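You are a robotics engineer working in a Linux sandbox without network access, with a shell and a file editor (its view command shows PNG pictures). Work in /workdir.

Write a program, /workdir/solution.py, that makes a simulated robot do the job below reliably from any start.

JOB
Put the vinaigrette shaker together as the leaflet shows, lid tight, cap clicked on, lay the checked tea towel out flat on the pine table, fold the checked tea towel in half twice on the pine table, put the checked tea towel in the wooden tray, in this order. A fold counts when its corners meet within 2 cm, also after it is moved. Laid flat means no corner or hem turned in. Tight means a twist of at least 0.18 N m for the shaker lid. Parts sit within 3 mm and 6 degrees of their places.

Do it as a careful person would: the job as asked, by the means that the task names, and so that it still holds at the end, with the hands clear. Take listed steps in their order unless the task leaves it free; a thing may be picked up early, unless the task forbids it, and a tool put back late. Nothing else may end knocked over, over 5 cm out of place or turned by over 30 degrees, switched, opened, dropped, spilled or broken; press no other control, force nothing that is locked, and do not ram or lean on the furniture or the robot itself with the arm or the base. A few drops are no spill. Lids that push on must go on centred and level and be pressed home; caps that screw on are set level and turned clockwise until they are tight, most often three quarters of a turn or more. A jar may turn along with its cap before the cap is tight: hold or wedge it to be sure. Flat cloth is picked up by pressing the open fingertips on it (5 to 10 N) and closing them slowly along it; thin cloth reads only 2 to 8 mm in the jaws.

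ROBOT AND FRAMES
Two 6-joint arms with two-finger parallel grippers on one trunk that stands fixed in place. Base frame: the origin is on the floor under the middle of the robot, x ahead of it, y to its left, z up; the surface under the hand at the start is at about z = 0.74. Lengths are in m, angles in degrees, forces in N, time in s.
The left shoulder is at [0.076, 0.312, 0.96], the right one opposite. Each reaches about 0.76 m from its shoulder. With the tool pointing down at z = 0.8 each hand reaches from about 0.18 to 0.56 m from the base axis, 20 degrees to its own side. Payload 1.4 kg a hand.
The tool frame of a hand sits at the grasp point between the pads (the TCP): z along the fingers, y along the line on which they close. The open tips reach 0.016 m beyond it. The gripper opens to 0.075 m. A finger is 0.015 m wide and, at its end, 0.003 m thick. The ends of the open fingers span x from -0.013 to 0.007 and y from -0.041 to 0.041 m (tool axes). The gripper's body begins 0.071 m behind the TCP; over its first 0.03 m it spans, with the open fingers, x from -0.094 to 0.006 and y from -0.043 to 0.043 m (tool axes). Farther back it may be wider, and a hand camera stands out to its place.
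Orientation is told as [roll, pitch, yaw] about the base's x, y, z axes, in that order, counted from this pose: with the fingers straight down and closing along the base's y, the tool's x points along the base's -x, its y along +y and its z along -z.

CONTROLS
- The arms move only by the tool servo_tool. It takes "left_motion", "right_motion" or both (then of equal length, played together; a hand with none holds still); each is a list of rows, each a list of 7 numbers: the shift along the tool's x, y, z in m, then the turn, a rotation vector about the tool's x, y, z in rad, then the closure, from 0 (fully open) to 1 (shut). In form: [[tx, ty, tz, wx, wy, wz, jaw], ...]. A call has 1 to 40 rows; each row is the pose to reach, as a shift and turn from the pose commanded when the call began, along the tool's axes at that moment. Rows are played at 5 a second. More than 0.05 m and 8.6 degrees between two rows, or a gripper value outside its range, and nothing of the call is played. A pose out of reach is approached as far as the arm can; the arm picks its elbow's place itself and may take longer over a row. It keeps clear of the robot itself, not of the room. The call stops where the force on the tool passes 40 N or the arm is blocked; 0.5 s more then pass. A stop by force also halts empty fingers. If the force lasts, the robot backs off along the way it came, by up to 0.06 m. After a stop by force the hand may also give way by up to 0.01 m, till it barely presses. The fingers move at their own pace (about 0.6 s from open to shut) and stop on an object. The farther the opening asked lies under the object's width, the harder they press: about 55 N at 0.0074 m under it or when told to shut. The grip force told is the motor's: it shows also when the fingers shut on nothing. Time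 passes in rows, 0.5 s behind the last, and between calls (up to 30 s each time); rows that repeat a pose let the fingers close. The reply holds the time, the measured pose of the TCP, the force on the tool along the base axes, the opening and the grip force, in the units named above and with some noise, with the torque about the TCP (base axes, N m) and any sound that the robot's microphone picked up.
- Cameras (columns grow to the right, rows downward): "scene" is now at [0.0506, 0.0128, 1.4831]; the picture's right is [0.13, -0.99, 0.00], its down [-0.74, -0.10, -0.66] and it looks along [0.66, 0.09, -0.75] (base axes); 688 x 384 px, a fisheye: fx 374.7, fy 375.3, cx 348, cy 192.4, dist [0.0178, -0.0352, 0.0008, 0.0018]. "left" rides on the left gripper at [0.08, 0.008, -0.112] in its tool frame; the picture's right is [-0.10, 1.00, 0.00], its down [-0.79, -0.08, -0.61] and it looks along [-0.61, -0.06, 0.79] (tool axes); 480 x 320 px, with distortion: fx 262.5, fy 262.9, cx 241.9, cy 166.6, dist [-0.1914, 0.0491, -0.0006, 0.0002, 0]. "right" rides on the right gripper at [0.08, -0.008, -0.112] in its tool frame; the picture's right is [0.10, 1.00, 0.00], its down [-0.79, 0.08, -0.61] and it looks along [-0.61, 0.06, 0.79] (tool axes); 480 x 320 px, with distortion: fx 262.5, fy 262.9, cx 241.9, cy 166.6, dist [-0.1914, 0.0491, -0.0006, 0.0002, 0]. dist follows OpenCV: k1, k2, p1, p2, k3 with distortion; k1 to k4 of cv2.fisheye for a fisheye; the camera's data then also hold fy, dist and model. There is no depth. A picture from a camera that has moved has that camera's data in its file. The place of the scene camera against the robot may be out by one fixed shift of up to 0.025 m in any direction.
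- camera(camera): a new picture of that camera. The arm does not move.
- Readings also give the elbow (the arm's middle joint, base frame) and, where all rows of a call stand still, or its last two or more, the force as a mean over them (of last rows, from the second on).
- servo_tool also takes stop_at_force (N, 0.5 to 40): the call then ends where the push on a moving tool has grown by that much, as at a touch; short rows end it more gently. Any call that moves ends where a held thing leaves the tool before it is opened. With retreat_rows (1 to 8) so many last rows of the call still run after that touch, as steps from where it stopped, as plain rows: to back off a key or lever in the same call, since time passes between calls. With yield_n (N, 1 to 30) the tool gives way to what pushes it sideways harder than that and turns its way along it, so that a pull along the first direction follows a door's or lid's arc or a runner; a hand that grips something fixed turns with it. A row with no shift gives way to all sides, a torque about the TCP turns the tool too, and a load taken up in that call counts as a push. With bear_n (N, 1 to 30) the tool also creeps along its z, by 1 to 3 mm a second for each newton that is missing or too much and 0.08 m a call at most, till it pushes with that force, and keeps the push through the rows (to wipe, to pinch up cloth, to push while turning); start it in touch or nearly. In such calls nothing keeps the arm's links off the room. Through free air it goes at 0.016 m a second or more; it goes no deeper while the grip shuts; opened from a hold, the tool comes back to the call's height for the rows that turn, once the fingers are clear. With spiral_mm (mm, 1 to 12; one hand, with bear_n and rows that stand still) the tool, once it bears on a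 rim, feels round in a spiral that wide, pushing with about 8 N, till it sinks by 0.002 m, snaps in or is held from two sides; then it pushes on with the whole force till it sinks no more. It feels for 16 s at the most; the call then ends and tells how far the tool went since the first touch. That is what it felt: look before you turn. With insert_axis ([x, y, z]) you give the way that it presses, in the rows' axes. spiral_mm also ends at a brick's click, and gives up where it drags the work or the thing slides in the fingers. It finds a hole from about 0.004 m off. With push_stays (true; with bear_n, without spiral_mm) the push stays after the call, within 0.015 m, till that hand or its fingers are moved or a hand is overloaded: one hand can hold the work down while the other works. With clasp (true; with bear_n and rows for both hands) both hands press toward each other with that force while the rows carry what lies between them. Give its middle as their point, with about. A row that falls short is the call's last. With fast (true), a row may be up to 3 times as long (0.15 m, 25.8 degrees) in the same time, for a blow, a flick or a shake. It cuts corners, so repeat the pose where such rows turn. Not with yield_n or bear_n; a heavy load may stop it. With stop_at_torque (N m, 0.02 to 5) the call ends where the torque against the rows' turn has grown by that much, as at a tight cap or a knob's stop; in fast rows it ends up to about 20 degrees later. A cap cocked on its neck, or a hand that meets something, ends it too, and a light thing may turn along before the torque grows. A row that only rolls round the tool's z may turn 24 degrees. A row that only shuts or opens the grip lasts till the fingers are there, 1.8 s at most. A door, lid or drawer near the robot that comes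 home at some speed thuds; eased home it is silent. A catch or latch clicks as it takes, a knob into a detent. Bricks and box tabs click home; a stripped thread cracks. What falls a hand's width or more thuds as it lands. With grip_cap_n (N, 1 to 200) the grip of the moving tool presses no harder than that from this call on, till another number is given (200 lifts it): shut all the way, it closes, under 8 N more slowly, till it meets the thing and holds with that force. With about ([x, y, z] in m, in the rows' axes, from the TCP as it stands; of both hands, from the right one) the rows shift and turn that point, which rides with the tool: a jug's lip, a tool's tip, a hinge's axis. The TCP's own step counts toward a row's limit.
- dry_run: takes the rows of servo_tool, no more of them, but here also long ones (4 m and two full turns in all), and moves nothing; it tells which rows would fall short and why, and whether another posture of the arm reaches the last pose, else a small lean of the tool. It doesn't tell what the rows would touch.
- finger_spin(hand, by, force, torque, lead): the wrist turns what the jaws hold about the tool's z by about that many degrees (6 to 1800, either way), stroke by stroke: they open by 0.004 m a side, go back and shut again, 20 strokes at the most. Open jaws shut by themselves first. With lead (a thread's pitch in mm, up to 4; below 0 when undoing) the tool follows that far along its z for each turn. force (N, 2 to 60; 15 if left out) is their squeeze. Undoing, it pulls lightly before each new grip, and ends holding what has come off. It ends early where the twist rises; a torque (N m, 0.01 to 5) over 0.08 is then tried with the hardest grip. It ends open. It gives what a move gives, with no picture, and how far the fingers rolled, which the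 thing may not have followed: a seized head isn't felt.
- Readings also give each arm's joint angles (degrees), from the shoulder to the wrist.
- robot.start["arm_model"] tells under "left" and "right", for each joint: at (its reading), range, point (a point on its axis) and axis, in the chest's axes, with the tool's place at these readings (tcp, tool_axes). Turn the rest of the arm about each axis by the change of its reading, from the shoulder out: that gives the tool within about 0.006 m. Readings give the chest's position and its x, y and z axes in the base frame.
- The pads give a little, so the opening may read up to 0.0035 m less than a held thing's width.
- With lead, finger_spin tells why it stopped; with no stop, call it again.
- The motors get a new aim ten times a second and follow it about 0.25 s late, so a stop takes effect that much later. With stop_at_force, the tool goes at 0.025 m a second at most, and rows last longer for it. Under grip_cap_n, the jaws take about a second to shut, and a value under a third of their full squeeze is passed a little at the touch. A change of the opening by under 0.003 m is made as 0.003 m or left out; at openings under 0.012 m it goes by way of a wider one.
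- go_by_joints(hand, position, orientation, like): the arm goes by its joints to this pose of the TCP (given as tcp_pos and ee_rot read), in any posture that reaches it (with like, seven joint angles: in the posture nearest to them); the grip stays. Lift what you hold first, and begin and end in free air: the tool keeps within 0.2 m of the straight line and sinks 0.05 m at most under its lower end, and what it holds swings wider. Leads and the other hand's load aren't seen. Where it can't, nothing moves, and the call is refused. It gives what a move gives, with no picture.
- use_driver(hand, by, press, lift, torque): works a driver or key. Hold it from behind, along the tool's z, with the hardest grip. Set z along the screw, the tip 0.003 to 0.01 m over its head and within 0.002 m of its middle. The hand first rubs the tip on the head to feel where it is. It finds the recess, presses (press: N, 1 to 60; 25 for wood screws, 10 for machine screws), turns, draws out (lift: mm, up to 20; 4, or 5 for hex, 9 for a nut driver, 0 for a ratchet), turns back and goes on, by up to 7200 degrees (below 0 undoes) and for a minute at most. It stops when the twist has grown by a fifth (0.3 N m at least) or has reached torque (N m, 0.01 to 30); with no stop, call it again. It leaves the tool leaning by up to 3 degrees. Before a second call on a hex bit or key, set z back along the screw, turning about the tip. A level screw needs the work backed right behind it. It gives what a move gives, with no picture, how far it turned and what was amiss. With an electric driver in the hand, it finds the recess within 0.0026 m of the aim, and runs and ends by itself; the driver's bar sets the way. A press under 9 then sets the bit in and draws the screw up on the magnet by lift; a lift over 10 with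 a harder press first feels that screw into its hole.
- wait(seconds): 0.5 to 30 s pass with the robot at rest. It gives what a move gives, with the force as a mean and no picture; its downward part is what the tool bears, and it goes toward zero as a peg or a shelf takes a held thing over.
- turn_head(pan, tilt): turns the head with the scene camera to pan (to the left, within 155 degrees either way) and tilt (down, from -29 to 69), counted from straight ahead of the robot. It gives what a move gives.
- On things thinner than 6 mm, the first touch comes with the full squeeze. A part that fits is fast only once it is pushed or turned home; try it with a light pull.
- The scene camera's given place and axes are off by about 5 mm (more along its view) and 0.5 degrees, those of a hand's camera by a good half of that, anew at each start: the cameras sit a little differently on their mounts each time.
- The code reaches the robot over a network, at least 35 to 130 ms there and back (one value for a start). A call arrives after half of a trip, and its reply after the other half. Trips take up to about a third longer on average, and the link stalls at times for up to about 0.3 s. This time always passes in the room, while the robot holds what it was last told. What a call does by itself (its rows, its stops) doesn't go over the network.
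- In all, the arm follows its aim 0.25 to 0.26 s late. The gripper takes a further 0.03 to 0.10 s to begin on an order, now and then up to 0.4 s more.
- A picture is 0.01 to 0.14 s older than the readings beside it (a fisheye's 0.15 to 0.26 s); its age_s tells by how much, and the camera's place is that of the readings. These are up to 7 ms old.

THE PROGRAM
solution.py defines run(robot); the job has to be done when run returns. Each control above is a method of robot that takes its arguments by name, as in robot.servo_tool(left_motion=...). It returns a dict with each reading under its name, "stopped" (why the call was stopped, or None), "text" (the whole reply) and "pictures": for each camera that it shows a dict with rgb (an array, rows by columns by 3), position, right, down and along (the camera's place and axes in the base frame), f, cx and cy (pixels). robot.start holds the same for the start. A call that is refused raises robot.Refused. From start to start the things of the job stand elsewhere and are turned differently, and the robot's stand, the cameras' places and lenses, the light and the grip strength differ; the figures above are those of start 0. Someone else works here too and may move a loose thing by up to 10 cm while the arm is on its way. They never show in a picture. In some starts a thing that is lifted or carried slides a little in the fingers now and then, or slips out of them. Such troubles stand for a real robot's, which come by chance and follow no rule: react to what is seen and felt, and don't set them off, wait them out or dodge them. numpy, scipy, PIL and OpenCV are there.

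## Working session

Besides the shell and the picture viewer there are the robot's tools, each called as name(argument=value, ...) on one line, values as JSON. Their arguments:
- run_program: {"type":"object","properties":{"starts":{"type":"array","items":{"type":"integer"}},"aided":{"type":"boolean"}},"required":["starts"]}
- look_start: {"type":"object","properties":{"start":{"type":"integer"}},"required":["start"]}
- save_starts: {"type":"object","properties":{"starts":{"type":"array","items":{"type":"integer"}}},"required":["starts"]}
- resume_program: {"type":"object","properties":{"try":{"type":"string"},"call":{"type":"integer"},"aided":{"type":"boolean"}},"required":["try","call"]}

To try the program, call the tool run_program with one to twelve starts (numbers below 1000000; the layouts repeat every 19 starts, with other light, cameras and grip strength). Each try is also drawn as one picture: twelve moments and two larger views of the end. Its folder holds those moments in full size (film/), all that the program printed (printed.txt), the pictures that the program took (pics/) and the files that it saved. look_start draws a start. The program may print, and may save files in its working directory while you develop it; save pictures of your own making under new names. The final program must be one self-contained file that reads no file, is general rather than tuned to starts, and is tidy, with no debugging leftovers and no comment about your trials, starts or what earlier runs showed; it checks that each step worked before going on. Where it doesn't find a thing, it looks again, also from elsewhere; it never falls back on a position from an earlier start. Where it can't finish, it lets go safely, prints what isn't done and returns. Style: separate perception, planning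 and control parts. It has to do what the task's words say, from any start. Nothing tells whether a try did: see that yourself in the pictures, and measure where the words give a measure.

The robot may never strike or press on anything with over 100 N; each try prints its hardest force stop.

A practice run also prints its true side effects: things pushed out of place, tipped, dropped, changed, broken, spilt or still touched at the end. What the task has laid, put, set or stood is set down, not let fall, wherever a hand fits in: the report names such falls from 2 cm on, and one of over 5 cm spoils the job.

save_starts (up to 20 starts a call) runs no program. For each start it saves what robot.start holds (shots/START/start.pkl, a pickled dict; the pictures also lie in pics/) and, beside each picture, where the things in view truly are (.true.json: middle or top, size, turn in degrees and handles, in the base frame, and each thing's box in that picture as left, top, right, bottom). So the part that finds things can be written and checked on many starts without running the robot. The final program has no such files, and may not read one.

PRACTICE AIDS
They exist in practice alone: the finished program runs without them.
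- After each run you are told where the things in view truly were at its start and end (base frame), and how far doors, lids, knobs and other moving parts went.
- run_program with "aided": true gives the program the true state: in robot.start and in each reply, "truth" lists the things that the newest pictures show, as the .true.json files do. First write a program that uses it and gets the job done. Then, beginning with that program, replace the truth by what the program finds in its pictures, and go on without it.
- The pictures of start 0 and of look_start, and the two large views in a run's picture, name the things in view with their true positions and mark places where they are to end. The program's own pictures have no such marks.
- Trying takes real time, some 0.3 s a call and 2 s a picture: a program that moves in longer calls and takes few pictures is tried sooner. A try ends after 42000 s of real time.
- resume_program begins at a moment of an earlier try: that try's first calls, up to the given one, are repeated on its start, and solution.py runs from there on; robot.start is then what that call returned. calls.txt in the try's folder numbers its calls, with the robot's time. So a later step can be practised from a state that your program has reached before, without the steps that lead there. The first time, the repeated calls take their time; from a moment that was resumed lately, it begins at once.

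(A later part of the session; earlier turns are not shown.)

```bash
cd /workdir/dev; cat > /tmp/e.py <<'E'
from ed import *
# IK branch
sub('40_control.py','''        self.q = self.chain.inverse(Pose(vec(reply[self.name + "_tcp_pos"]), axes @ FINGERS_DOWN))
''','''        self.q = (np.delete(reply[self.name + "_joint angles"], 2) - (0, 0, 0, 0, 90, 0)) * (-self.side, 1, 1, 1, self.side, -self.side)
        self.refine(Pose(vec(reply[self.name + "_tcp_pos"]), axes @ FINGERS_DOWN))
''')
sub('40_control.py','''    @property
    def pose(self):''','''    def refine(self, reading):
        """The reading of the tool's pose tells the joint angles more finely, unless the wrist is right over the arm's base."""
        q = self.chain.inverse(reading)
        if q is not None and abs(q - self.q).max() < 3:
            self.q = q

    @property
    def pose(self):''')
sub('40_control.py','arm.q = arm.chain.inverse(camera_pose(picture).then(arm.rated_mount.inverse()))','arm.refine(camera_pose(picture).then(arm.rated_mount.inverse()))')
sub('32_cloth_planning.py','''(pose.R[:, 2] - station.fingers) / 0.4, max(0.06 - wrist @ heading(postures[arm][0]), 0) / 0.004,''','''(pose.R[:, 2] - station.fingers) / 0.4,
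                      np.maximum(vec(0.06, 0.035) - wrist @ heading(postures[arm][0]), 0) / (0.004, 0.0004),''')
# pinch
sub('60_towel.py','''        self.rig.straight({arm: arm.pose.raised(0.006) for arm in inwards}, pace=0.01)
''','''        with contextlib.suppress(Dropped):
            self.rig.straight({arm: arm.pose.raised(0.006) for arm in inwards}, pace=0.01)
''')
cut('60_towel.py','''            seen = sheet.seen_again(ridge.spot, cloth)''','''            poses[arm] = poses[arm].shifted''','''            seen = sheet.seen_again(ridge.spot, cloth)
            edge = sheet.at(*ridge.spot) if seen is None else seen
            beyond = cloth.edge_offset(edge, heading(inwards[arm] + 90), -inward, (-0.02, 0.02), 0.018 if seen is None else 0.03)
            trace("ridge", arm.name, None if seen is None else mm(seen - sheet.at(*ridge.spot)), beyond and mm(beyond))  #DBG
            if seen is None and beyond is None:
                raise Trouble("the towel is not where it was")
            point = edge + inward * (ridge.inset - (beyond or 0))
''')
sub('60_towel.py','; self.TRAILING = pick(45, 90)','')
sub('60_towel.py','passes < 6','passes < 3')
sub('60_towel.py','''    """Pinches, carries and lets go of cloth."""''','''    """Pinches, carries and lets go of cloth. `phase` tells where the corner that ends on top lies among the checks."""''')
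sub('60_towel.py','''    def __init__(self, rig, layout, parts):
        self.rig, self.layout = rig, layout
''','''    def __init__(self, rig, layout, parts, phase=None):
        self.rig, self.layout, self.phase = rig, layout, phase
''')
cut('60_towel.py','''    def checked(self, yaw''','''    def persist(''','''    def judge(self, fault, complaint):
        """A fault of over 1 has the towel laid out anew; when time runs short, only a gross one does."""
        if fault > (1 if self.rig.has_time(400) else 3):
            raise Untidy(complaint)
        if fault > 1:
            print(f"It may be that {complaint}.")

    def checked(self, yaw, size, complaint):
        """The towel as a Sheet, if its outline has this size and so shows that the layers lie on one another."""
        sheet = self.measure(yaw)
        trace("checked", round(self.rig.time), terse(mm(sheet.extents().T), mm(sheet.raggedness()), round(sheet.yaw)), fold_truth(sheet.yaw, size is HALVED), level=0)  #DBG
        self.judge(max(abs(sheet.extents() - size).max() / 0.011, sheet.raggedness() / 0.024), complaint)
        return sheet

    def check_corners(self, sheet, complaint, hidden=()):
        """Looks at the quartered sheet's corners from close by. Those of the lower layers may be known from before they were `hidden`."""
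        right, corner = self.rig.right, sheet.corner(-1, -1).tip
        self.rig.travel(right, plan_look(right, corner, sheet.yaw + 45, self.room), hold=3, gap=WIDEST)
        cloth = self.glance(right, corner)
        self.rig.travel(right, parking(right), pace=0.04)
        step = cloth.step(corner, sheet.yaw)
        corners = np.array([*step, cloth.own_corner(step.mean(0), sheet.yaw, self.phase), *hidden])
        trace("corners", terse(mm((corners - C()[LAYERS[0]])[:, :2] @ rotation(UP * sheet.yaw)[:2, :2]), mm(norm(corners[:, None] - corners).max())), level=0); keep("corners", corner, sheet.yaw, self.phase, hidden)  #DBG
        self.judge(norm(corners[:, None] - corners).max() / 0.02, complaint)

''')
# perception
sub('26_cloth.py','''    @functools.cached_property
    def top(self):''','''    def step(self, near, yaw):
        """The outermost corners of layers whose hems run from about a point at the bearing `yaw` and to the left of that."""
        tips = [self.tip_toward(heading(yaw + way), near, 0.06) for way in (-114, -156)]
        if None in tips:
            raise Trouble("the towel is not where it was")
        return np.array([tip.tip for tip in tips])

    def own_corner(self, near, yaw, phase):
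        """The corner of the top one of such layers, from its checks."""
        weave = Weave(self.checks, near + heading(yaw + 45) * 0.06, yaw)
        if len(weave.points) < 3:
            return near
        spot = weave.spot(near) + 0.006
        return vec(weave.place(spot + wrap(phase - spot, CHECK)), TABLE)

    @functools.cached_property
    def top(self):''')
sub('26_cloth.py','''        self.rim = rim - self.middle
''','''        self.rim, self.phase = rim - self.middle, low % CHECK
''')
cut('26_cloth.py','''    places, depths = np.arange(-0.028''','''def patch(''','''    places, depths, colours = np.arange(-0.034, 0.034, 0.001), np.arange(-0.02, 0.03, 0.0005), Colours(view)
    pixels = view.project(guess + places[:, None, None] * along + depths[:, None] * across)
    edge = depths[np.argmax((sample(colours.cloth, pixels) > 0.45) | (sample(colours.red, pixels) > 0.25), axis=1)]
    hem = np.linspace(np.median(edge[:5]), np.median(edge[-5:]), len(edge))
    depth = ndimage.median_filter(edge - hem, 3)
    notch = np.maximum(depth - depth.max() + 0.0025, 0)
    trace("mouth", mm(depth)[::2], mm(hem.mean()), mm(np.average(places, weights=notch))); keep("mouth", guess, yaw)  #DBG
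    return guess + along * np.average(places, weights=notch) + across * np.average(hem, weights=notch) if depth.max() > 0.003 else None


''')
# planning
sub('32_cloth_planning.py','''def any_yaw(''','''def plan_look(arm, point, inward, room):
    """A pose in which the hand's camera is right over a corner of the cloth, by choice with its gripper off the bearing `inward`."""
    options = []
    for yaw, pitch, height in itertools.product(range(-180, 180, 15), (26, 20, 14), (0.21, 0.24)):
        axes = tool_axes(yaw, -pitch)
        pose = Pose(point + rotation(axes[:, 1] * (pitch - 26)) @ UP * height - axes @ arm.mount.p, axes)
        options.append((awkwardness(arm, pose, room, WIDEST) - pitch / 12 + height / 0.05 - min(abs(wrap(yaw - inward)), 90) / 45, pose))
    if best(options) is None:
        raise Trouble("the towel's corners are out of reach")
    return best(options)


def any_yaw(''')
cut('32_cloth_planning.py','def folding_over(',None,'''def folding_over(rise, end):
    """The (distance from the lower edge, height, slope) stations of an edge that is laid back over cloth that lies.

    The more they `rise`, the longer the upper half gets.
    """
    return [(0.2, 0.165 + rise, 90), (0.11, 0.124 + rise, 72), (0.056, 0.068 + rise / 2, 32), (end, 0.016, 0), (end - 0.002, 0.009, 0)]
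''')
# F1
sub('62_folds.py','''bearing(-way),
                                              -along * np.interp(height, (0.02, 0.1), (40, 0))) for ahead, height in stations]
                for arm, way in outward.items()}''','''bearing(-way), -along * 40)
                      for ahead, height in stations] for arm, way in outward.items()}''')
sub('62_folds.py','The fingers end pointing back at them.','The fingers point back at them, which makes up for the bend that the layers go through.')
# F2
sub('62_folds.py','GATHERS, SCOOP_GAP = (0.018, 0.016, 0.022), 0.034','GATHERS, SCOOP_GAP = (0.02, 0.016, 0.016), 0.034')
sub('62_folds.py','''    TRAY_ROOM, PULL = 0.15, 2

    def __init__(self, rig, layout, parts):
        super().__init__(rig, layout, parts)
        self.spots = {}
''','''    TRAY_ROOM, PULL = 0.15, 2
    TILT, SETTLING = 0.011, vec(0.008, -0.002)

    def __init__(self, rig, layout, parts, phase=None):
        super().__init__(rig, layout, parts, phase)
        self.spots, self.tilt = {}, self.TILT
''')
sub('62_folds.py','Returns the place of its mouth."""','Returns the place of its mouth, if it opens."""')
sub('62_folds.py','''        mouth = find_mouth(self.rig.look(right), guess, sheet.yaw)
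        return guess if mouth is None else mouth
''','''        return find_mouth(self.rig.look(right), guess, sheet.yaw)
''')
sub('62_folds.py','scooping(mouth - across * 0.012, yaw','scooping(mouth + along * 0.006 - across * 0.012, yaw')
sub('62_folds.py','(0.016, 1.5 * (way - UP))','(0.027, 1.5 * (way - UP))')
sub('62_folds.py','((0.018, 0.012, 0.003), (0.022, self.RUCK - 0.045, 0.005))','((0.021, 0.016, 0.002), (0.023, self.RUCK - 0.045, 0.005))')
sub('62_folds.py','''        """Takes the held edge along a way of (distance from a corner, height, slope at which the cloth leaves it)."""''','''        """Takes the held edge along a way of (distance from a corner, height, slope at which the cloth leaves it).

        While the cloth hangs, the left hand is higher by the `tilt`, which sets the slant of the crease.
        """''')
sub('62_folds.py','station = self.grips[arm].station(point, yaw)','station = self.grips[arm].station(point + UP * self.tilt * slope / 90 * (arm is left), yaw)')
cut('62_folds.py','    def lay_upper_half(','    def leave_end(','''    def lay_upper_half(self, corner, yaw, rise):
        """Lays the held end on the other. Returns the two lower corners, and how far the held ones are from where they should be."""
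        right, axes = self.rig.right, rotation(UP * yaw)
        self.sweep(corner, yaw, folding_over(rise, self.SETTLING[0]), 0.012)
        held = fingertips(right) - axes @ vec(self.spots[right], 0)
        lower = self.glance(right, held).step(held, yaw)
        trace("over", terse(mm((rise, self.tilt)), mm(((held - lower.mean(0)) @ axes)[:2]), mm((lower[1] - lower[0]) @ axes)[:2], "drag", mm((lower.mean(0) - corner) @ axes)[:2]), fold_truth(yaw), level=0); keep("over", held, yaw)  #DBG
        return lower, ((held - lower.mean(0)) @ axes)[:2] - self.SETTLING

    def double_over(self, corner, yaw):
        """Folds the held towel, and again with the crease elsewhere till the corners meet. Returns the lower ones and their hems' bearing."""
        rise, self.tilt = 0.005, self.TILT
        for leeway in (0.012, 0.012, 0.013, 0.015, 0.017, 0.02):
            self.sweep(corner, yaw, [(0, 0.06, 25), (0.04, 0.16, 90), (0.04, 0.27, 90)], 0.02, hold=0)
            corner, yaw = self.lay_lower_half()
            lower, miss = self.lay_upper_half(corner, yaw, rise)
            if norm(rotation(UP * yaw) @ vec(miss, 0) + lower.mean(0) - lower).max() < leeway:
                return lower, yaw
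            rise, self.tilt = rise + np.clip(0.7 * miss[0], -0.012, 0.016), self.tilt + np.clip(0.6 * miss[1], -0.01, 0.01)
        raise Untidy("the corners of the second fold do not come to meet")

''')
cut('62_folds.py','    def take_corners(',None,'''    def take_corners(self, sheet, mouth):
        """Takes the two near corners with the right hand, by way of a ruck's mouth. Tells whether it has both."""
        left, right = self.rig.arms
        self.run_to_corners(mouth, self.reach_under(mouth, sheet.yaw), sheet.yaw)
        self.rig.relax(left)
        self.rig.straight({left: left.target.raised(0.04)}, pace=0.012, hold=0)
        if right.opening > self.EMPTY:
            self.spots = {right: (self.flap(sheet.yaw)[0], self.BITE), left: (self.PINCHED, 2 * sheet.half(1) - self.PINCH_INSET)}
            if self.holds_both(sheet.yaw):
                return True
        self.slip_out(sheet.yaw)
        return False

    def take_end(self, sheet):
        """Takes the near end with both hands. Returns the place of its loose corners and the bearing of their hems."""
        left = self.rig.left
        for gather in self.GATHERS:
            mouth, axes = self.raise_ruck(sheet, gather), rotation(UP * sheet.yaw)
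            if mouth is not None and self.take_corners(sheet, mouth):
                self.pinch_crease(at_height(fingertips(left), TABLE) + axes @ vec(0.015 - self.RUCK, 0.016, 0), sheet.yaw)
                mark(f"held{ncall()}", self); keep("spots", list(self.spots.values()), sheet.yaw)  #DBG
                return at_height(fingertips(left), TABLE) - axes @ vec(self.PINCH_GAP / 2, self.spots[left][1], 0), sheet.yaw
            trace("TROUBLE not both", mouth is None, level=0)  #DBG
            self.rig.relax(left)
            self.release(*self.rig.arms, gap=WIDEST)
            park(self.rig)
            sheet = self.checked(0, HALVED, "the first fold has come apart")
        raise Untidy("the towel's corners are not to be taken together")

    def fold(self, sheet):
        """Folds the halved sheet and returns the quartered one, with its axis running from the corners to the new crease."""
        lower, yaw = self.double_over(*self.take_end(sheet))
        self.leave_end(yaw)
        sheet = self.checked(yaw, QUARTERED, "the second fold is askew")
        self.check_corners(sheet, "the corners of the second fold do not meet", lower)
        return sheet
''')
sub('64_stow.py','''            raise Untidy("the towel hangs over the tray's wall")
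''','''            raise Untidy("the towel hangs over the tray's wall")
        self.check_corners(sheet, "the corners have parted on the way into the tray")
''')
cut('70_run.py','    spreader, first, second','        trace("flat"','''    spreader = Spreader(rig, layout, shaker.parts.values())
    for attempt in itertools.count():
        yield STAGES[1]
        sheet = spreader.spread(anew=attempt > 0)
        first, second, stower = (kind(rig, layout, shaker.parts.values(), sheet.phase) for kind in (FirstFold, SecondFold, Stower))
        set_layers()  #DBG
''')
# dbg
f='/workdir/dev/dbg.py'
cut(f,'def fold_truth(',None,'''LAYERS=[0,1,2,3]
def set_layers():
    c=C(); o=np.argsort(c[:,0]); near=o[:2][np.argsort(c[o[:2],1])]; far=o[2:][np.argsort(c[o[2:],1])]; LAYERS[:]=far[0],far[1],near[1],near[0]; keep('layers',list(LAYERS))
def fold_truth(way,half=False):
    c=C()[LAYERS]; c=np.c_[c@np.array([heading(way),heading(way+90)]).T,c[:,2]-TABLE]
    if not c[:,:2].any(): return ''
    if half: return terse('near',mm((c[3]-c[2])[:2]),'far',mm((c[0]-c[1])[:2]),'z',mm(c[:,2]))
    return terse(mm((c[1:]-c[0])[:,:2]),'z',mm(c[:,2]),'max',mm(norm(c[:,None]-c).max()))
''')
sub(f,"{a.name:g for a,g in job.grips.items()}))","{a.name:g for a,g in job.grips.items()},job.phase,list(LAYERS)))")
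sub(f,"    return job\n","    if len(extra)>2: job.phase=extra[1]; LAYERS[:]=extra[2]\n    return job\n")
sub(f,"def other(job,cls): return cls(job.rig,job.layout,PARTS[0].values())","def other(job,cls): x=cls(job.rig,job.layout,PARTS[0].values()); x.phase=job.phase; return x")
E
PYTHONPATH=. python3 /tmp/e.py; grep -n "def awkwardness" -A22 src/30_planning.py; grep -n "class ShakerJob" -A32 src/52_shaker.py
```

```text
177:def awkwardness(arm, pose, room, gap, rise=0.04, sink=0.0):
178-    """The cost of a pose that is come at from above, and aimed under by `sink` to press; infinite where it can't be used."""
179-    poses = (pose, pose.raised(rise))
180-    margin = min(arm.margin(each) for each in poses)
181-    clearance = min(room.clearance(each, gap) for each in poses) if margin > 3 else 0
182-    if clearance < 0.005:
183-        return math.inf
184-    q = arm.joints_for(pose)
185-    spare = body_gaps(arm.chain.balls(q) - UP * sink).min()
186-    if spare < -0.004:
187-        return math.inf
188-    return 3 * max(1 - margin / 15, 0) + 4 * max(1 - clearance / 0.02, 0) + 6 * max(1 - spare / (0.03 - 0.7 * sink), 0) + abs(q[5]) / 120
189-
190-
191-def best(options):
192-    """The choice of the cheapest (cost, choice), or None if none can be used."""
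193-    cost, choice = min(options, key=lambda option: option[0], default=(math.inf, None))
194-    return choice if cost < math.inf else None
195-
196-
197-def spun(pose, angle):
198-    return Pose(pose.p, pose.R @ rotation(UP * angle))
199-
196:class ShakerJob(PartHandler):
197-    """Assembles the shaker; the right hand holds the bottle for the last twist."""
198-
199-    TIGHT = 0.28
200-
201-    def steps(self):
202-        return self.insert_strainer, self.start_lid, self.tighten_lid, self.fit_cap
203-
204-    def free_hands(self):
205-        """Sets down whatever is held, so that a step can be begun again."""
206-        with contextlib.suppress(Trouble):
207-            if self.rig.right.gap < WIDEST:
208-                self.release_bottle()
209-        for _ in range(2):
210-            with contextlib.suppress(Trouble):
211-                if self.held and holds(self.arm, self.held.kind):
212-                    self.put_back()
213-        self.held = None
214-        withdraw(self.rig)
215-
216-    def base(self, kind, leeway=math.inf):
217-        """The bottle with what is on it so far, standing level and freshly measured.
218-
219-        It is moved to a good site if that is more than `leeway` off, or if it stands in the way to a fallen part.
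220-        """
221-        for _ in range(3):
222-            base, room = self.upright(kind), self.room(kind)
223-            site = plan_stand(self.arm, room) if kind is SHAKER else next(sites(self.arm, room, base))
224-            if leeway < math.inf and any(part.fallen and norm((part.middle - base.middle)[:2]) < 0.1 for part in self.parts.values()):
225-                leeway = 0.02
226-            if base.tilt < 5 and norm(base.pose.p - site) < leeway:
227-                return base
228-            self.pick(kind, plan_grasp(self.arm, base, room))
```

```bash
cd /workdir/dev; cat z2.py; cat > g4.py <<'E'
from fake import *
seen={}
for d in sorted(glob.glob('/workdir/runs/1[23]*'))[::-1]:
    r=d.split('/')[-1]; n=int(r.split('start')[1])%19
    if n in seen: continue
    try:
        L=load_log(r,False); arms,_,(layout,parts,*_)=unplain(pickle.loads(L['states']['insert_strainer'][1]))
    except Exception as e: continue
    pl=plan_spread(layout); seen[n]=(r,mm(pl.centre),pl.yaw,mm(lane(layout)),{k.name:mm(pl.distance(p.surface()).min()) for k,p in parts.items()})
for n in sorted(seen): print(n,seen[n])
rig=FakeRig('136_start204','laid612'); layout,parts=rig.extra[:2]; room=Room(layout,parts.values(),heap=False)
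for x in (0.235,0.25,0.27):
    print(x,[(y,plan_ridge(rig.left,vec(x,y/1000,TABLE),0,room,0.043,0,22) is not None) for y in range(-110,-160,-10)])
for y in (-0.1,-0.12,-0.14):
  for lean in (-12,0,12,24):
    P=tips_at(vec(0.247,y,TABLE),tool_axes(0,lean)); q=rig.left.joints_for(P); print(y,lean,q,rig.left.margin(P.raised(0.04)),q is not None and body_gaps(rig.left.chain.balls(q)-UP*0.025).min())
E
python3 g4.py; grep -h "shaker [0-9]" ../runs/136*/printed.txt | cut -c1-24 | tr '\n' ' '
```

```text
"""z2.py RUN FROM TO cols scale : all views between two calls (scene whole)"""
from env import *
from v9 import mark
L=load_log(sys.argv[1]); ims=[]
for v in L['views']:
    if int(sys.argv[2])<=v.call<=int(sys.argv[3]):
        im=cv2.resize(mark(v)[30:370,90:600] if v.fisheye else mark(v),(510,340),interpolation=cv2.INTER_CUBIC); cv2.putText(im,str(v.call),(4,20),0,0.7,(255,255,0),2); ims.append(im)
show(ims,int(sys.argv[4]),float(sys.argv[5]))
0 ('136_start190', [410, -80], 0, [-349, 158], {'lid': 108, 'strainer': 59, 'bottle': 15, 'cap': -22})
1 ('136_start191', [410, -45], -6, [-294, 167], {'lid': 59, 'strainer': 119, 'bottle': -148, 'cap': 30})
2 ('136_start192', [410, 15], -6, [-225, 206], {'lid': 39, 'strainer': 48, 'bottle': -40, 'cap': -68})
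3 ('136_start193', [410, -80], 0, [-353, 165], {'lid': 80, 'strainer': 127, 'bottle': -119, 'cap': -48})
4 ('136_start194', [410, -75], 0, [-346, 163], {'lid': 35, 'strainer': 121, 'bottle': 22, 'cap': -19})
5 ('135_start176', [410, -40], -4, [-296, 201], {'lid': 150, 'strainer': 109, 'bottle': -26, 'cap': 10})
7 ('136_start197', [410, -25], -6, [-268, 175], {'lid': 9, 'strainer': 81, 'bottle': -51, 'cap': -36})
8 ('135_start179', [410, -90], 0, [-357, 169], {'lid': 159, 'strainer': 96, 'bottle': -70, 'cap': -28})
9 ('136_start199', [410, 15], -2, [-248, 239], {'lid': 120, 'strainer': 69, 'bottle': -93, 'cap': -77})
10 ('136_start200', [410, -95], 0, [-368, 165], {'lid': 101, 'strainer': 169, 'bottle': -71, 'cap': -96})
11 ('136_start201', [410, -85], -4, [-343, 155], {'lid': 130, 'strainer': 154, 'bottle': 8, 'cap': -21})
12 ('135_start183', [410, -50], 0, [-319, 163], {'lid': 113, 'strainer': 82, 'bottle': -109, 'cap': -54})
13 ('136_start203', [410, 35], 0, [-236, 264], {'lid': 104, 'strainer': 135, 'bottle': -41, 'cap': -103})
14 ('136_start204', [410, -120], 0, [-390, 92], {'lid': 68, 'strainer': 112, 'bottle': -7, 'cap': -88})
15 ('136_start205', [410, -70], 4, [-339, 168], {'lid': 120, 'strainer': 139, 'bottle': -70, 'cap': -68})
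17 ('135_start188', [410, -30], 0, [-298, 165], {'lid': 64, 'strainer': 39, 'bottle': -175, 'cap': -30})
0.235 [(-110, True), (-120, False), (-130, False), (-140, False), (-150, False)]
0.25 [(-110, True), (-120, False), (-130, False), (-140, False), (-150, False)]
0.27 [(-110, True), (-120, True), (-130, True), (-140, True), (-150, True)]
-0.1 -12 [-59.439  59.631  68.613  51.973  -9.417 -57.02 ] 29.998253239252882 -0.025
-0.1 0 [-63.462  52.483  79.663  41.737   0.839 -61.606] 39.85850734674222 -0.025
-0.1 12 [-68.024  47.313  87.99   33.877  11.914 -65.717] 47.418131674822106 -0.025
-0.1 24 [-72.931  44.373  94.176  27.582  23.651 -69.526] 48.47410179149125 -0.02580715290303855
-0.12 -12 [-60.656  64.04   59.801  56.153  -9.547 -58.249] 22.40660492013665 -0.025
-0.12 0 [-64.574  56.415  71.991  45.477   0.839 -62.717] 34.48868494249423 -0.025
-0.12 12 [-68.991  51.058  80.822  37.491  11.99  -66.699] 43.28788924046661 -0.025
-0.12 24 [-73.717  48.008  87.25   31.206  23.754 -70.372] 47.62797018995744 -0.026129816596879414
-0.14 -12 [-61.788  69.506  48.824  61.455  -9.664 -59.395] 10.76760672560097 -0.02486867062935425
-0.14 0 [-65.603  60.9    63.169  49.813   0.839 -63.747] 25.34680850302518 -0.025
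-0.14 12 [-69.883  55.18   72.852  41.517  12.058 -67.605] 35.11877514928439 -0.025
-0.14 24 [-74.438  51.936  79.689  35.145  23.844 -71.149] 42.21490968795011 -0.026438956938311112
[291] shaker 596 lid[0.3 [303] shaker 608 lid[0.3 [331] shaker 676 lid[0.3 [265] shaker 522 lid[0.3 [311] shaker 630 lid[0.3 [245] shaker 502 lid[0.3 [119] shaker 279 lid[0.2 [287] shaker 591 lid[0.3 [269] shaker 547 lid[0.3 [196] shaker 410 lid[0.3 [255] shaker 510 lid[0.3 [248] shaker 497 lid[0.3 
```

```bash
cd /workdir/dev; sed -n 1,195p src/52_shaker.py; sed -n 200,262p src/30_planning.py
```

```text
def holds(arm, kind):
    """Whether the opening is that of fingers which have a proper hold of this kind of part."""
    least, most = (0.023, 0.0276) if kind is CAP else (1.6 * kind.radius - 0.003, 2 * kind.radius + 0.004)
    return least < arm.opening < most


class PartHandler:
    """Finds, carries and sets down the shaker's parts with the left hand."""

    def __init__(self, rig, layout, views):
        self.rig, self.arm, self.layout = rig, rig.left, layout
        self.parts = find_parts((BOTTLE, STRAINER, LID, CAP), views, layout)
        self.held, self.taken_at = None, None

    def room(self, *without):
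        return Room(self.layout, [part for kind, part in self.parts.items() if kind not in without])

    def shot(self):
        return Cues(self.rig.look(self.arm), self.layout)

    def shots_of(self, part):
        shots = []
        for pose in close_viewpoints(self.arm, part, self.room()):
            self.rig.travel(self.arm, pose, hold=3, gap=WIDEST)
            shots.append(self.shot())
        return shots

    def search(self, kind):
        """Yields where a part may be: where it was, then what views from near the board suggest, then views from all over."""
        if kind in self.parts:
            yield self.parts.pop(kind)
        views, known = [], [part for part in self.parts.values() if part.pose.p[2] < TABLE + 0.05]
        for wide in (False, True):
            for pose in search_viewpoints(self.arm, self.layout.board, wide):
                self.rig.travel(self.arm, pose, hold=3)
                views.append(self.rig.look(self.arm))
            park(self.rig, self.arm)
            views.append(self.rig.look())
            for _ in range(4 if wide else 1):
                if part := find_parts([kind], views, self.layout, known).get(kind):
                    known.append(part)
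                    yield part

    def locate(self, kind):
        """Measures a loose part from close by, and searches for it if it is not where it was."""
        fits = []
        for guess in self.search(kind):
            part, support = fit_any_way(guess, self.shots_of(guess), self.layout.board)
            trace("located", kind.name, support, part.middle, part.tilt, verdict(part))  #DBG
            fits.append((-support if support > 0.8 * kind.doubt else math.inf, part))
            if support > kind.doubt:
                break
        if (part := best(fits)) is None:
            raise Trouble(f"the {kind.name} is not to be found")
        self.parts[kind] = part
        return part

    def grasp(self, kind, pose):
        """Takes hold of a part with the tool at this pose, after a last look at it."""
        rig, arm, part = self.rig, self.arm, self.parts[kind]
        if pose is None:
            raise Trouble(f"there is no way to take the {kind.name}")
        rig.travel(arm, pose.raised(0.04), hold=3, gap=gap_for(kind))
        spread = vec(4, 4, 4 if 60 < part.tilt < 120 else 2 if kind is SHAKER else 0.5, 1, 1)
        seen, support = fit_part(part, [self.shot()], spread, (8, 5, 3, 2))
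        shift = at_height(seen.middle - part.middle, 0)
        trace("last look", support, (seen.middle - part.middle) * 1000)  #DBG
        if support < (0.55 if part.tilt > 10 else 0.7) * kind.doubt or norm(shift) > 0.01:
            raise Trouble(f"the {kind.name} is no longer where it was")
        pose = pose.shifted(shift)
        rig.straight({arm: pose.raised(0.006)}, pace=0.012)
        rig.settle({arm: pose.raised(0.006)}, within=0.0025)
        rig.straight({arm: pose}, least=3)
        grip = grip_on(part, arm.pose.shifted(-shift))
        rig.grip([arm], 2 * kind.radius, rows=7, hold=0, grip_cap_n=GRASPS[kind].force)
        rig.grip([arm], 0, hold=5)
        trace("gripped", arm.opening, (arm.pose.p - pose.p) * 1000)  #DBG
        if not holds(arm, kind):
            self.let_go(kind)
            raise Trouble(f"the {kind.name} is not in the fingers as it should be")
        self.held, self.taken_at = Part(kind, grip), pose
        del self.parts[kind]

    def pick(self, kind, pose):
        self.grasp(kind, pose)
        self.rig.straight({self.arm: self.arm.target.raised(0.04)}, pace=0.012)

    def in_hand(self, hand=None):
        return Part(self.held.kind, (hand or self.arm.pose).then(self.held.pose))

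    def measure_held(self, shot):
        """Brings the place of the held part in the fingers up to date."""
        part = self.in_hand(shot.view.hand)
        seen, support = fit_held(part, shot)
        trace("held", support, shot.view.hand.to_local(seen.middle) * 1000, angle_between(seen.axis, part.axis), verdict(seen))  #DBG
        if support > 0.7 * part.kind.doubt:
            self.held = Part(part.kind, shot.view.hand.inverse().then(seen.pose))

    def carry(self, goal, target=None, roll=None):
        """Brings the held part over its goal, which lies on the part `target` if one is given.

        Looks at both there and returns the tool's pose that sets it down.
        """
        kind, room = self.held.kind, self.room(target.kind) if target else self.room()
        pose = None
        for rise in (0.06 if target else 0.03, None):
            pose = plan_placing(self.arm, self.held.pose, goal, room, roll) or (None if target else pose)
            if pose is None:
                raise Trouble(f"there is no way to set the {kind.name} down")
            if rise is None:
                return pose
            roll = self.arm.joints_for(pose)[5]
            self.rig.travel(self.arm, overhead(self.arm, pose, pose.p[2] + rise), hold=3)
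            shot = self.shot()
            self.measure_held(shot)
            if target:
                shot.hide(self.in_hand(shot.view.hand))
                seen, support = fit_part(target, [shot], vec(3, 3, 0.3, 0.1, 0.1), (8, 5, 3, 2))
                shift = at_height(seen.middle - target.middle, 0)
                trace("target", support, shift * 1000, verdict(seen))  #DBG
                if support < 0.6 * target.kind.doubt or norm(shift) > 0.01:
                    raise Trouble(f"the {target.kind.name} is no longer where it was")
                goal = Part(kind, goal.pose.shifted(shift))

    def lower(self, pose, force, above=0.012):
        """Goes down through a pose till the tool bears on something. Returns its height over the pose."""
        rig, arm = self.rig, self.arm
        rig.straight({arm: pose.raised(above)}, pace=0.012)
        rig.settle({arm: pose.raised(above)})
        for height in np.arange(above - 0.004, -0.02, -0.004):
            rig.straight({arm: pose.raised(height)}, pace=0.004, free=False)
            if arm.force[2] > force:
                break
        trace("lowered", (arm.pose.p - pose.p) * 1000, arm.force)  #DBG
        return arm.pose.p[2] - pose.p[2]

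    def push(self, force):
        """Presses straight down from where the tool bears."""
        arm = self.arm
        here = arm.target.raised(arm.pose.p[2] - arm.target.p[2]) if not arm.load.any() else arm.target
        self.rig.follow({arm: [here]}, push={arm: -UP * force}, least=4)
        if (lacking := force - arm.force[2]) > 4:
            self.rig.follow({arm: [here]}, push={arm: -UP * (force + min(lacking, 10))}, least=2, free=False)
        trace("pushed", (arm.pose.p - here.p) * 1000, arm.force)  #DBG

    def slip_on(self, pose, above):
        """Lowers the held part over a neck; where it catches on the rim, tries a little aside."""
        for ahead, aside in ((0, 0), (1, 0), (-1, 0), (0, 1), (0, -1)):
            shift = at_height(pose.R @ vec(ahead, aside, 0), 0) * 0.0025
            if self.lower(pose.shifted(shift), 5, above) < 0.006:
                return
        raise Trouble(f"the {self.held.kind.name} catches on the rim")

    def let_go(self, kind):
        rig, arm = self.rig, self.arm
        if self.held:
            self.parts[kind], self.held = self.in_hand(), None
        rig.relax(arm)
        rig.grip([arm], gap_for(kind), rows=3)
        rig.straight({arm: leant_into_reach(arm, arm.target.backed(0.03).raised(0.015), 1) or arm.target}, pace=0.012)

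    def put(self, goal, roll=None):
        """Sets the held part down on the table or the board."""
        self.lower(self.carry(goal, roll=roll), 4)
        part = self.in_hand()
        self.let_go(goal.kind)
        self.parts[goal.kind] = resting(part if goal.fallen else part_at(goal.kind, part.middle), at_height(part.middle, goal.surface()[:, 2].min()))

    def upright(self, kind):
        """Measures a loose part, and first stands it up if it has fallen."""
        for _ in range(5):
            part = self.locate(kind)
            if not part.fallen:
                return part
            move = plan_raising(self.arm, part, self.room(kind))
            self.pick(kind, move and move.grasp)
            self.put(move.goal, self.arm.joints_for(move.placing)[5])
        raise Trouble(f"the {kind.name} does not stay upright")

    def put_back(self):
        """Sets the held part down on a free place: upright if that can be done, else as it was taken."""
        kind, room = self.held.kind, self.room()
        self.rig.travel(self.arm, overhead(self.arm, self.arm.target))
        try:
            self.put(standing(kind, next(sites(self.arm, room, self.in_hand()))))
        except Dropped:
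            raise
        except Trouble:
            self.rig.travel(self.arm, self.taken_at.raised(0.03))
            self.lower(self.taken_at, 4)
            self.let_go(kind)



def plan_grasp(arm, part, room):
    """The tool's pose for taking a part that stands or leans, or None."""
    options, gap = [], gap_for(part.kind)
    for (lean, aside), spin in itertools.product([(lean, 0) for lean in range(-30, 31, 10)] + [(-35, 0.005)], range(0, 360, 15)):
        tips = Pose(vec(aside, 0, GRASPS[part.kind].height - 0.01), tool_axes(0, lean))
        pose = spun(part.pose, spin).then(tips.backed(0.01))
        options.append((awkwardness(arm, pose, room, gap) + abs(lean) / 8 + 1000 * aside + 8 * abs(pose.R[2, 1]), pose))
    return best(options)


def plan_placing(arm, grip, goal, room, roll=None, step=5):
    """The tool's pose that puts a part, held at `grip` in the tool frame, in the place of `goal`.

    The part is round, so the tool may be anywhere about it: by choice at this wrist roll.
    """
    options = []
    for spin in range(0, 360, step):
        pose = goal.pose.turned(rotation(UP * spin), goal.middle).then(grip.inverse())
        cost = awkwardness(arm, pose, room, gap_for(goal.kind))
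        if roll is not None and cost < math.inf:
            cost += abs(arm.joints_for(pose)[5] - roll) / 8
        options.append((cost, pose))
    return best(options)


def free_places(arm, room, radius, clear):
    """Level places, in easy reach, for a foot of this radius, with their costs: `clear` off all else is best."""
    layout = room.layout
    points = Grid((0.27, 0.52), (-0.15, 0.55), 0.01).points(TABLE).reshape(-1, 3)
    edge, space = layout.board.distance(points), room.elbow_room(points)
    points[edge < 0, 2] += BOARD_HEIGHT
    reach = norm((points - arm.chain.base)[:, :2])
    usable = (abs(edge) > radius + 0.012) & (space > radius + 0.025) & (reach < 0.42) & (reach > 0.26)
    usable &= layout.at(points, grown(layout.bare, -22)) > 0
    costs = 40 * np.maximum(clear - space, 0) + 8 * abs(reach - 0.34)
    return points[usable], costs[usable]


def sites(arm, room, part):
    """A few places, the best first, on which to stand a part for the work: on the pine by choice, where it shows best."""
    points, costs = free_places(arm, room, BOTTLE.radius, 0.11)
    left_of_board = points[:, 1] > room.layout.board.centre[1]
    costs = costs + (0.7 if part.kind.tall else 2) * (points[:, 2] > TABLE) + 0.7 * left_of_board + 2 * norm((points - part.middle)[:, :2])
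    for _ in range(3):
        yield (site := points[np.argmin(costs)])
        costs = costs + 10 * (norm(points - site) < 0.08)


def plan_stand(arm, room):
    """Where the shaker is to end: beyond the board from where the towel will lie."""
    points, costs = free_places(arm, room, BOTTLE.radius, 0.11)
    return best(zip(costs + 20 * abs(room.layout.board.centre[1] + 0.24 - points[:, 1]), points))


def standing(kind, foot):
    return Part(kind, Pose(vec(foot), np.eye(3)))


@dataclass
class Move:
    """How a part is taken, how it is to lie afterward, and the tool's pose that sets it down so."""
    grasp: Pose
```

```bash
cd /workdir/dev; grep -v "settle" ../runs/136_start199/trace.txt | awk -F'[][]' '$2>50 && $2<120' | cut -c1-170 | head -50
```

```text
[59] lowered [ -0.922   0.827 -16.057] [-0.04 -0.12  0.98]
[69] located bottle 0.1518 [0.408 0.2   0.8  ] 0.0004073 err [-108.1   16.3   -0. ] t0/0
[79] find bottle 0.5769 0.7166 [0.513 0.183 0.8  ] 0.0005036
[79] find bottle 0.5089 0.3943 [0.54  0.189 0.78 ] 77.91
[79] find bottle 0.4772 0.3129 [0.533 0.156 0.771] 95.8
[82] aim left [-0.4 -1.   3.1 -1.3 -0.6 -0.4]
[83] located bottle 0.7976 [0.515 0.183 0.8  ] 0.0003155 err [-1.  -1.3  0.2] t0/0
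[85] last look 0.6328 [ 1.459 -1.58   0.612]
[90] gripped 0.0546 [ 0.101  1.976 -2.145]
[92]    > stopped in row 2 (left hand): the held thing left the tool; the commanded pose is now the measured one
[92] TROUBLE 210 stopped in row 2 (left hand): the held thing left  ['base', 'put', 'carry']
[104] find bottle 0.5707 0.6066 [0.545 0.014 0.768] 89.43
[104] find bottle 0.5656 0.6279 [0.545 0.014 0.768] 89.12
[104] find bottle 0.4874 0.3547 [0.503 0.025 0.803] 8.215
[108] located bottle 0.4828 [0.547 0.012 0.768] 90.5 err [ 0.5 -2.9  0.2] t91/90
[108] TROUBLE 250 there is no way to take the bottle ['base', 'upright', 'pick']
[115] located bottle 0.4934 [0.549 0.012 0.768] 89.79 err [ 1.6 -2.9 -0.3] t90/90
[115] TROUBLE 270 there is no way to take the bottle ['base', 'upright', 'pick']
[118] SHAKER FAILED ", line 3717, in repeated
[118] checkpoint start_lid
[118] checkpoint tighten_lid
[118] checkpoint fit_cap
[119] shaker 279 lid[0.257, 0.418, 0.765]t13y-116 cap[0.306, 0.14, 0.748]t0y-28
```

```bash
cd /workdir/dev; sed -n 263,312p src/30_planning.py;  grep -v "settle" ../runs/136_start199/trace.txt | awk -F'[][]' '$2>25 && $2<=50' | cut -c1-170 | head -20; grep -E "last look|located" ../runs/136_start203/trace.txt | cut -c1-120 | tail -9
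```

```text
    goal: Part
    placing: Pose


def fallen_grasps(arm, part, room, pitches, wanted):
    """The usable (cost, grasp) choices across a fallen part, cheapest first.

    At a positive pitch the fingers point toward its foot.
    """
    kind, options = part.kind, []
    height = 0.07 if kind.tall else 0.013 if part.tilt < 120 else min(0.013, kind.height - 0.013)
    ways = [bearing(-part.axis)] if part.tilt < 170 else range(0, 360, 30)
    for pitch, way, side in itertools.product(pitches, ways, (0, 180)):
        pose = Pose(part.at(height), tool_axes(way + side, pitch, way)).backed(0 if kind.tall else 0.009)
        options.append((awkwardness(arm, pose, room, gap_for(kind)) + abs(pitch - wanted) / 20, pose))
    return sorted((option for option in options if option[0] < math.inf), key=lambda option: option[0])


def turned_in_hand(part, grasp, turn, place):
    """The part, taken with a grasp, turned by a rotation vector and set down on a place."""
    pose = grasp.then(grip_on(part, grasp))
    return resting(Part(part.kind, pose.turned(rotation(turn), pose.p)), place)


def raisings(arm, part, site, room):
    """The (cost, Move) choices that stand a fallen part on the site, or turn it at least a quarter toward that."""
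    for cost, grasp in fallen_grasps(arm, part, room, range(30, 61, 5), 50)[:20]:
        for most in (105,) if part.kind.tall else (105, 97, 90) if part.kind is STRAINER else (105, 90, 78):
            goal = turned_in_hand(part, grasp, unit(np.cross(UP, grasp.R[:, 2])) * min(part.tilt, most), site)
            if placing := plan_placing(arm, grip_on(part, grasp), goal, room, step=20):
                yield cost + awkwardness(arm, placing, room, gap_for(part.kind)) + (105 - most) / 4, Move(grasp, goal, placing)
                break


def relayings(arm, part, site, room):
    """The (cost, Move) choices that lay a lying part where, and turn it so that, it is easily raised."""
    kind, (points, costs) = part.kind, free_places(arm, room, 0.045, 0.1)
    for (cost, grasp), point in itertools.product(fallen_grasps(arm, part, room, range(-40, 41, 10), 0)[:3], points[np.argsort(costs)][:60:6]):
        for turn in (90, -90, 135, -135, 180):
            goal = turned_in_hand(part, grasp, UP * (arm.outward(point) + turn - bearing(part.axis)), point)
            placing = goal.pose.then(grip_on(part, grasp).inverse())
            level = len({room.layout.board.distance(goal.at(share * kind.height)) < 0.005 for share in (0, 0.5, 1)}) == 1
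            if level and room.distance(goal.surface()) > 0.015 and awkwardness(arm, placing, room, gap_for(kind)) < 4:
                for later, _ in itertools.islice(raisings(arm, goal, site, room), 1):
                    yield cost + later, Move(grasp, goal, placing)


def plan_raising(arm, part, room):
    """The next Move toward standing a fallen part up, or None."""
    for site in sites(arm, room, part):
[33] calibrated [ -0.4   0.1   0.3   1.6   1.6   1.3   7.   -4.5  -0.4   2.7   0.2  -0.6  -0.3   0.2  -0.1   0.6   1.1   0.2   1.4  -0.    0.   11.1  -2.8  10.5   4.7   0
[33] find lid 0.9397 0.8653 [0.253 0.418 0.765] 12.67
[33] find strainer 0.9478 0.9516 [0.439 0.353 0.754] 9.446e-05
[33] find bottle 0.6181 0.6854 [0.511 0.184 0.8  ] 0.001101
[33] find bottle 0.4851 0.4319 [0.515 0.187 0.803] 7.905
[33] find bottle 0.4308 0.2565 [0.496 0.169 0.8  ] 0.000353
[33] find cap 0.9716 0.9788 [0.303 0.139 0.748] 3.223e-05
[33] checkpoint insert_strainer
[37] located bottle 0.7931 [0.512 0.184 0.8  ] 0.0004403 err [-1.4 -1.2  0.2] t0/0
[39] last look 0.6916 [1.273 0.319 0.098]
[44] gripped 0.0552 [ 1.109  2.653 -0.635]
[45]    > stopped in row 7 (left hand): the held thing left the tool; the commanded pose is now the measured one
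[45] TROUBLE 111 stopped in row 7 (left hand): the held thing left  ['base', 'pick', 'straight']
[49] held 0.2373 [ 0.818  0.196 45.253] 3.931 err [-110.6   16.9   30.9] t4/0
[121] last look 0.8341 [ 0.307 -1.078  0.225]
[134] located bottle 0.7296 [0.448 0.218 0.8  ] 0.0004048 err [-2.  -1.3  0.1] t0/0
[149] located strainer 0.7693 [0.404 0.28  0.755] 177 err [-2.3 -1.2  1.1] t177/180
[151] last look 0.2919 [-5.271  1.159 -0.606]
[158] located bottle 0.7344 [0.448 0.218 0.8  ] 0.0004026 err [-2.2 -1.5  0.1] t0/0
[160] last look 0.6765 [-1.101 -0.265  0.162]
[186] located bottle 0.7486 [0.45  0.149 0.8  ] 0.0009527 err [-2.5 -0.6  0.4] t0/0
[190] located strainer 0.7519 [0.404 0.28  0.755] 176.2 err [-2.3 -1.4  1.3] t176/180
[192] last look 0.2876 [-6.475  1.485 -0.657]
```

```bash
cd /workdir/dev; sed -n 312,320p src/30_planning.py; cat > g5.py <<'E'
from fake import *
import time
rig=FakeRig('136_start199','start_lid'); layout,parts=rig.extra[:2]; b=[p for k,p in parts.items() if k.name=='bottle'][0]; print(b.middle,b.axis)
oth=[p for p in parts.values() if p is not b]
for heap in (True,False):
    room=Room(layout,oth,heap)
    for arm in rig.arms:
        print(heap,arm.name,[(round(c,1),round(angle_between(p.R[:,2],-UP))) for c,p in fallen_grasps(arm,b,room,range(-60,61,10),0)])
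room=Room(layout,oth)
for h in (0.04,0.07,0.09):
  for pitch in (-40,-20,0,20,40):
    way=bearing(-b.axis); print(h,pitch,[(round(rig.left.margin(P)),round(rig.left.margin(P.raised(0.04))),mm(room.clearance(P,0.075))) for s in (0,180) for P in [Pose(b.at(h),tool_axes(way+s,pitch,way))]],end=' | ')
E
python3 g5.py
```

```text
    for site in sites(arm, room, part):
        options = list(raisings(arm, part, site, room))
        if not any(cost < (5 if part.kind.tall else 16 if part.tilt < 170 else math.inf) for cost, _ in options):
            options += [(cost + 1, move) for cost, move in itertools.islice(relayings(arm, part, site, room), 8 if part.kind.tall else 2)]
        if options:
            return best(options)
    return None


[0.549 0.012 0.768] [ 0.931 -0.364  0.004]
True left []
True right []
False left [(np.float64(1.8), 30), (np.float64(2.1), 40), (np.float64(3.1), 50)]
False right [(np.float64(3.0), 40), (np.float64(3.5), 50)]
0.04 -40 [(-51, -51, 1), (57, 55, 2)] | 0.04 -20 [(-50, -50, 2), (21, 17, 1)] | 0.04 0 [(-50, -50, 3), (-99, -99, 1)] | 0.04 20 [(-99, -99, 1), (-99, -99, 1)] | 0.04 40 [(-99, -99, 2), (-99, -99, 1)] | 0.07 -40 [(-52, -52, 1), (46, 44, 1)] | 0.07 -20 [(-51, -51, 1), (-5, -18, 1)] | 0.07 0 [(-51, -51, 1), (-99, -99, 1)] | 0.07 20 [(-99, -99, 2), (-99, -99, 1)] | 0.07 40 [(-99, -99, 1), (-99, -99, 1)] | 0.09 -40 [(-52, -52, 1), (37, 36, 1)] | 0.09 -20 [(-51, -51, 1), (-99, -99, 1)] | 0.09 0 [(-99, -99, 1), (-99, -99, 1)] | 0.09 20 [(-99, -99, 1), (-99, -99, 1)] | 0.09 40 [(-99, -99, 1), (-99, -99, 2)] | 
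```

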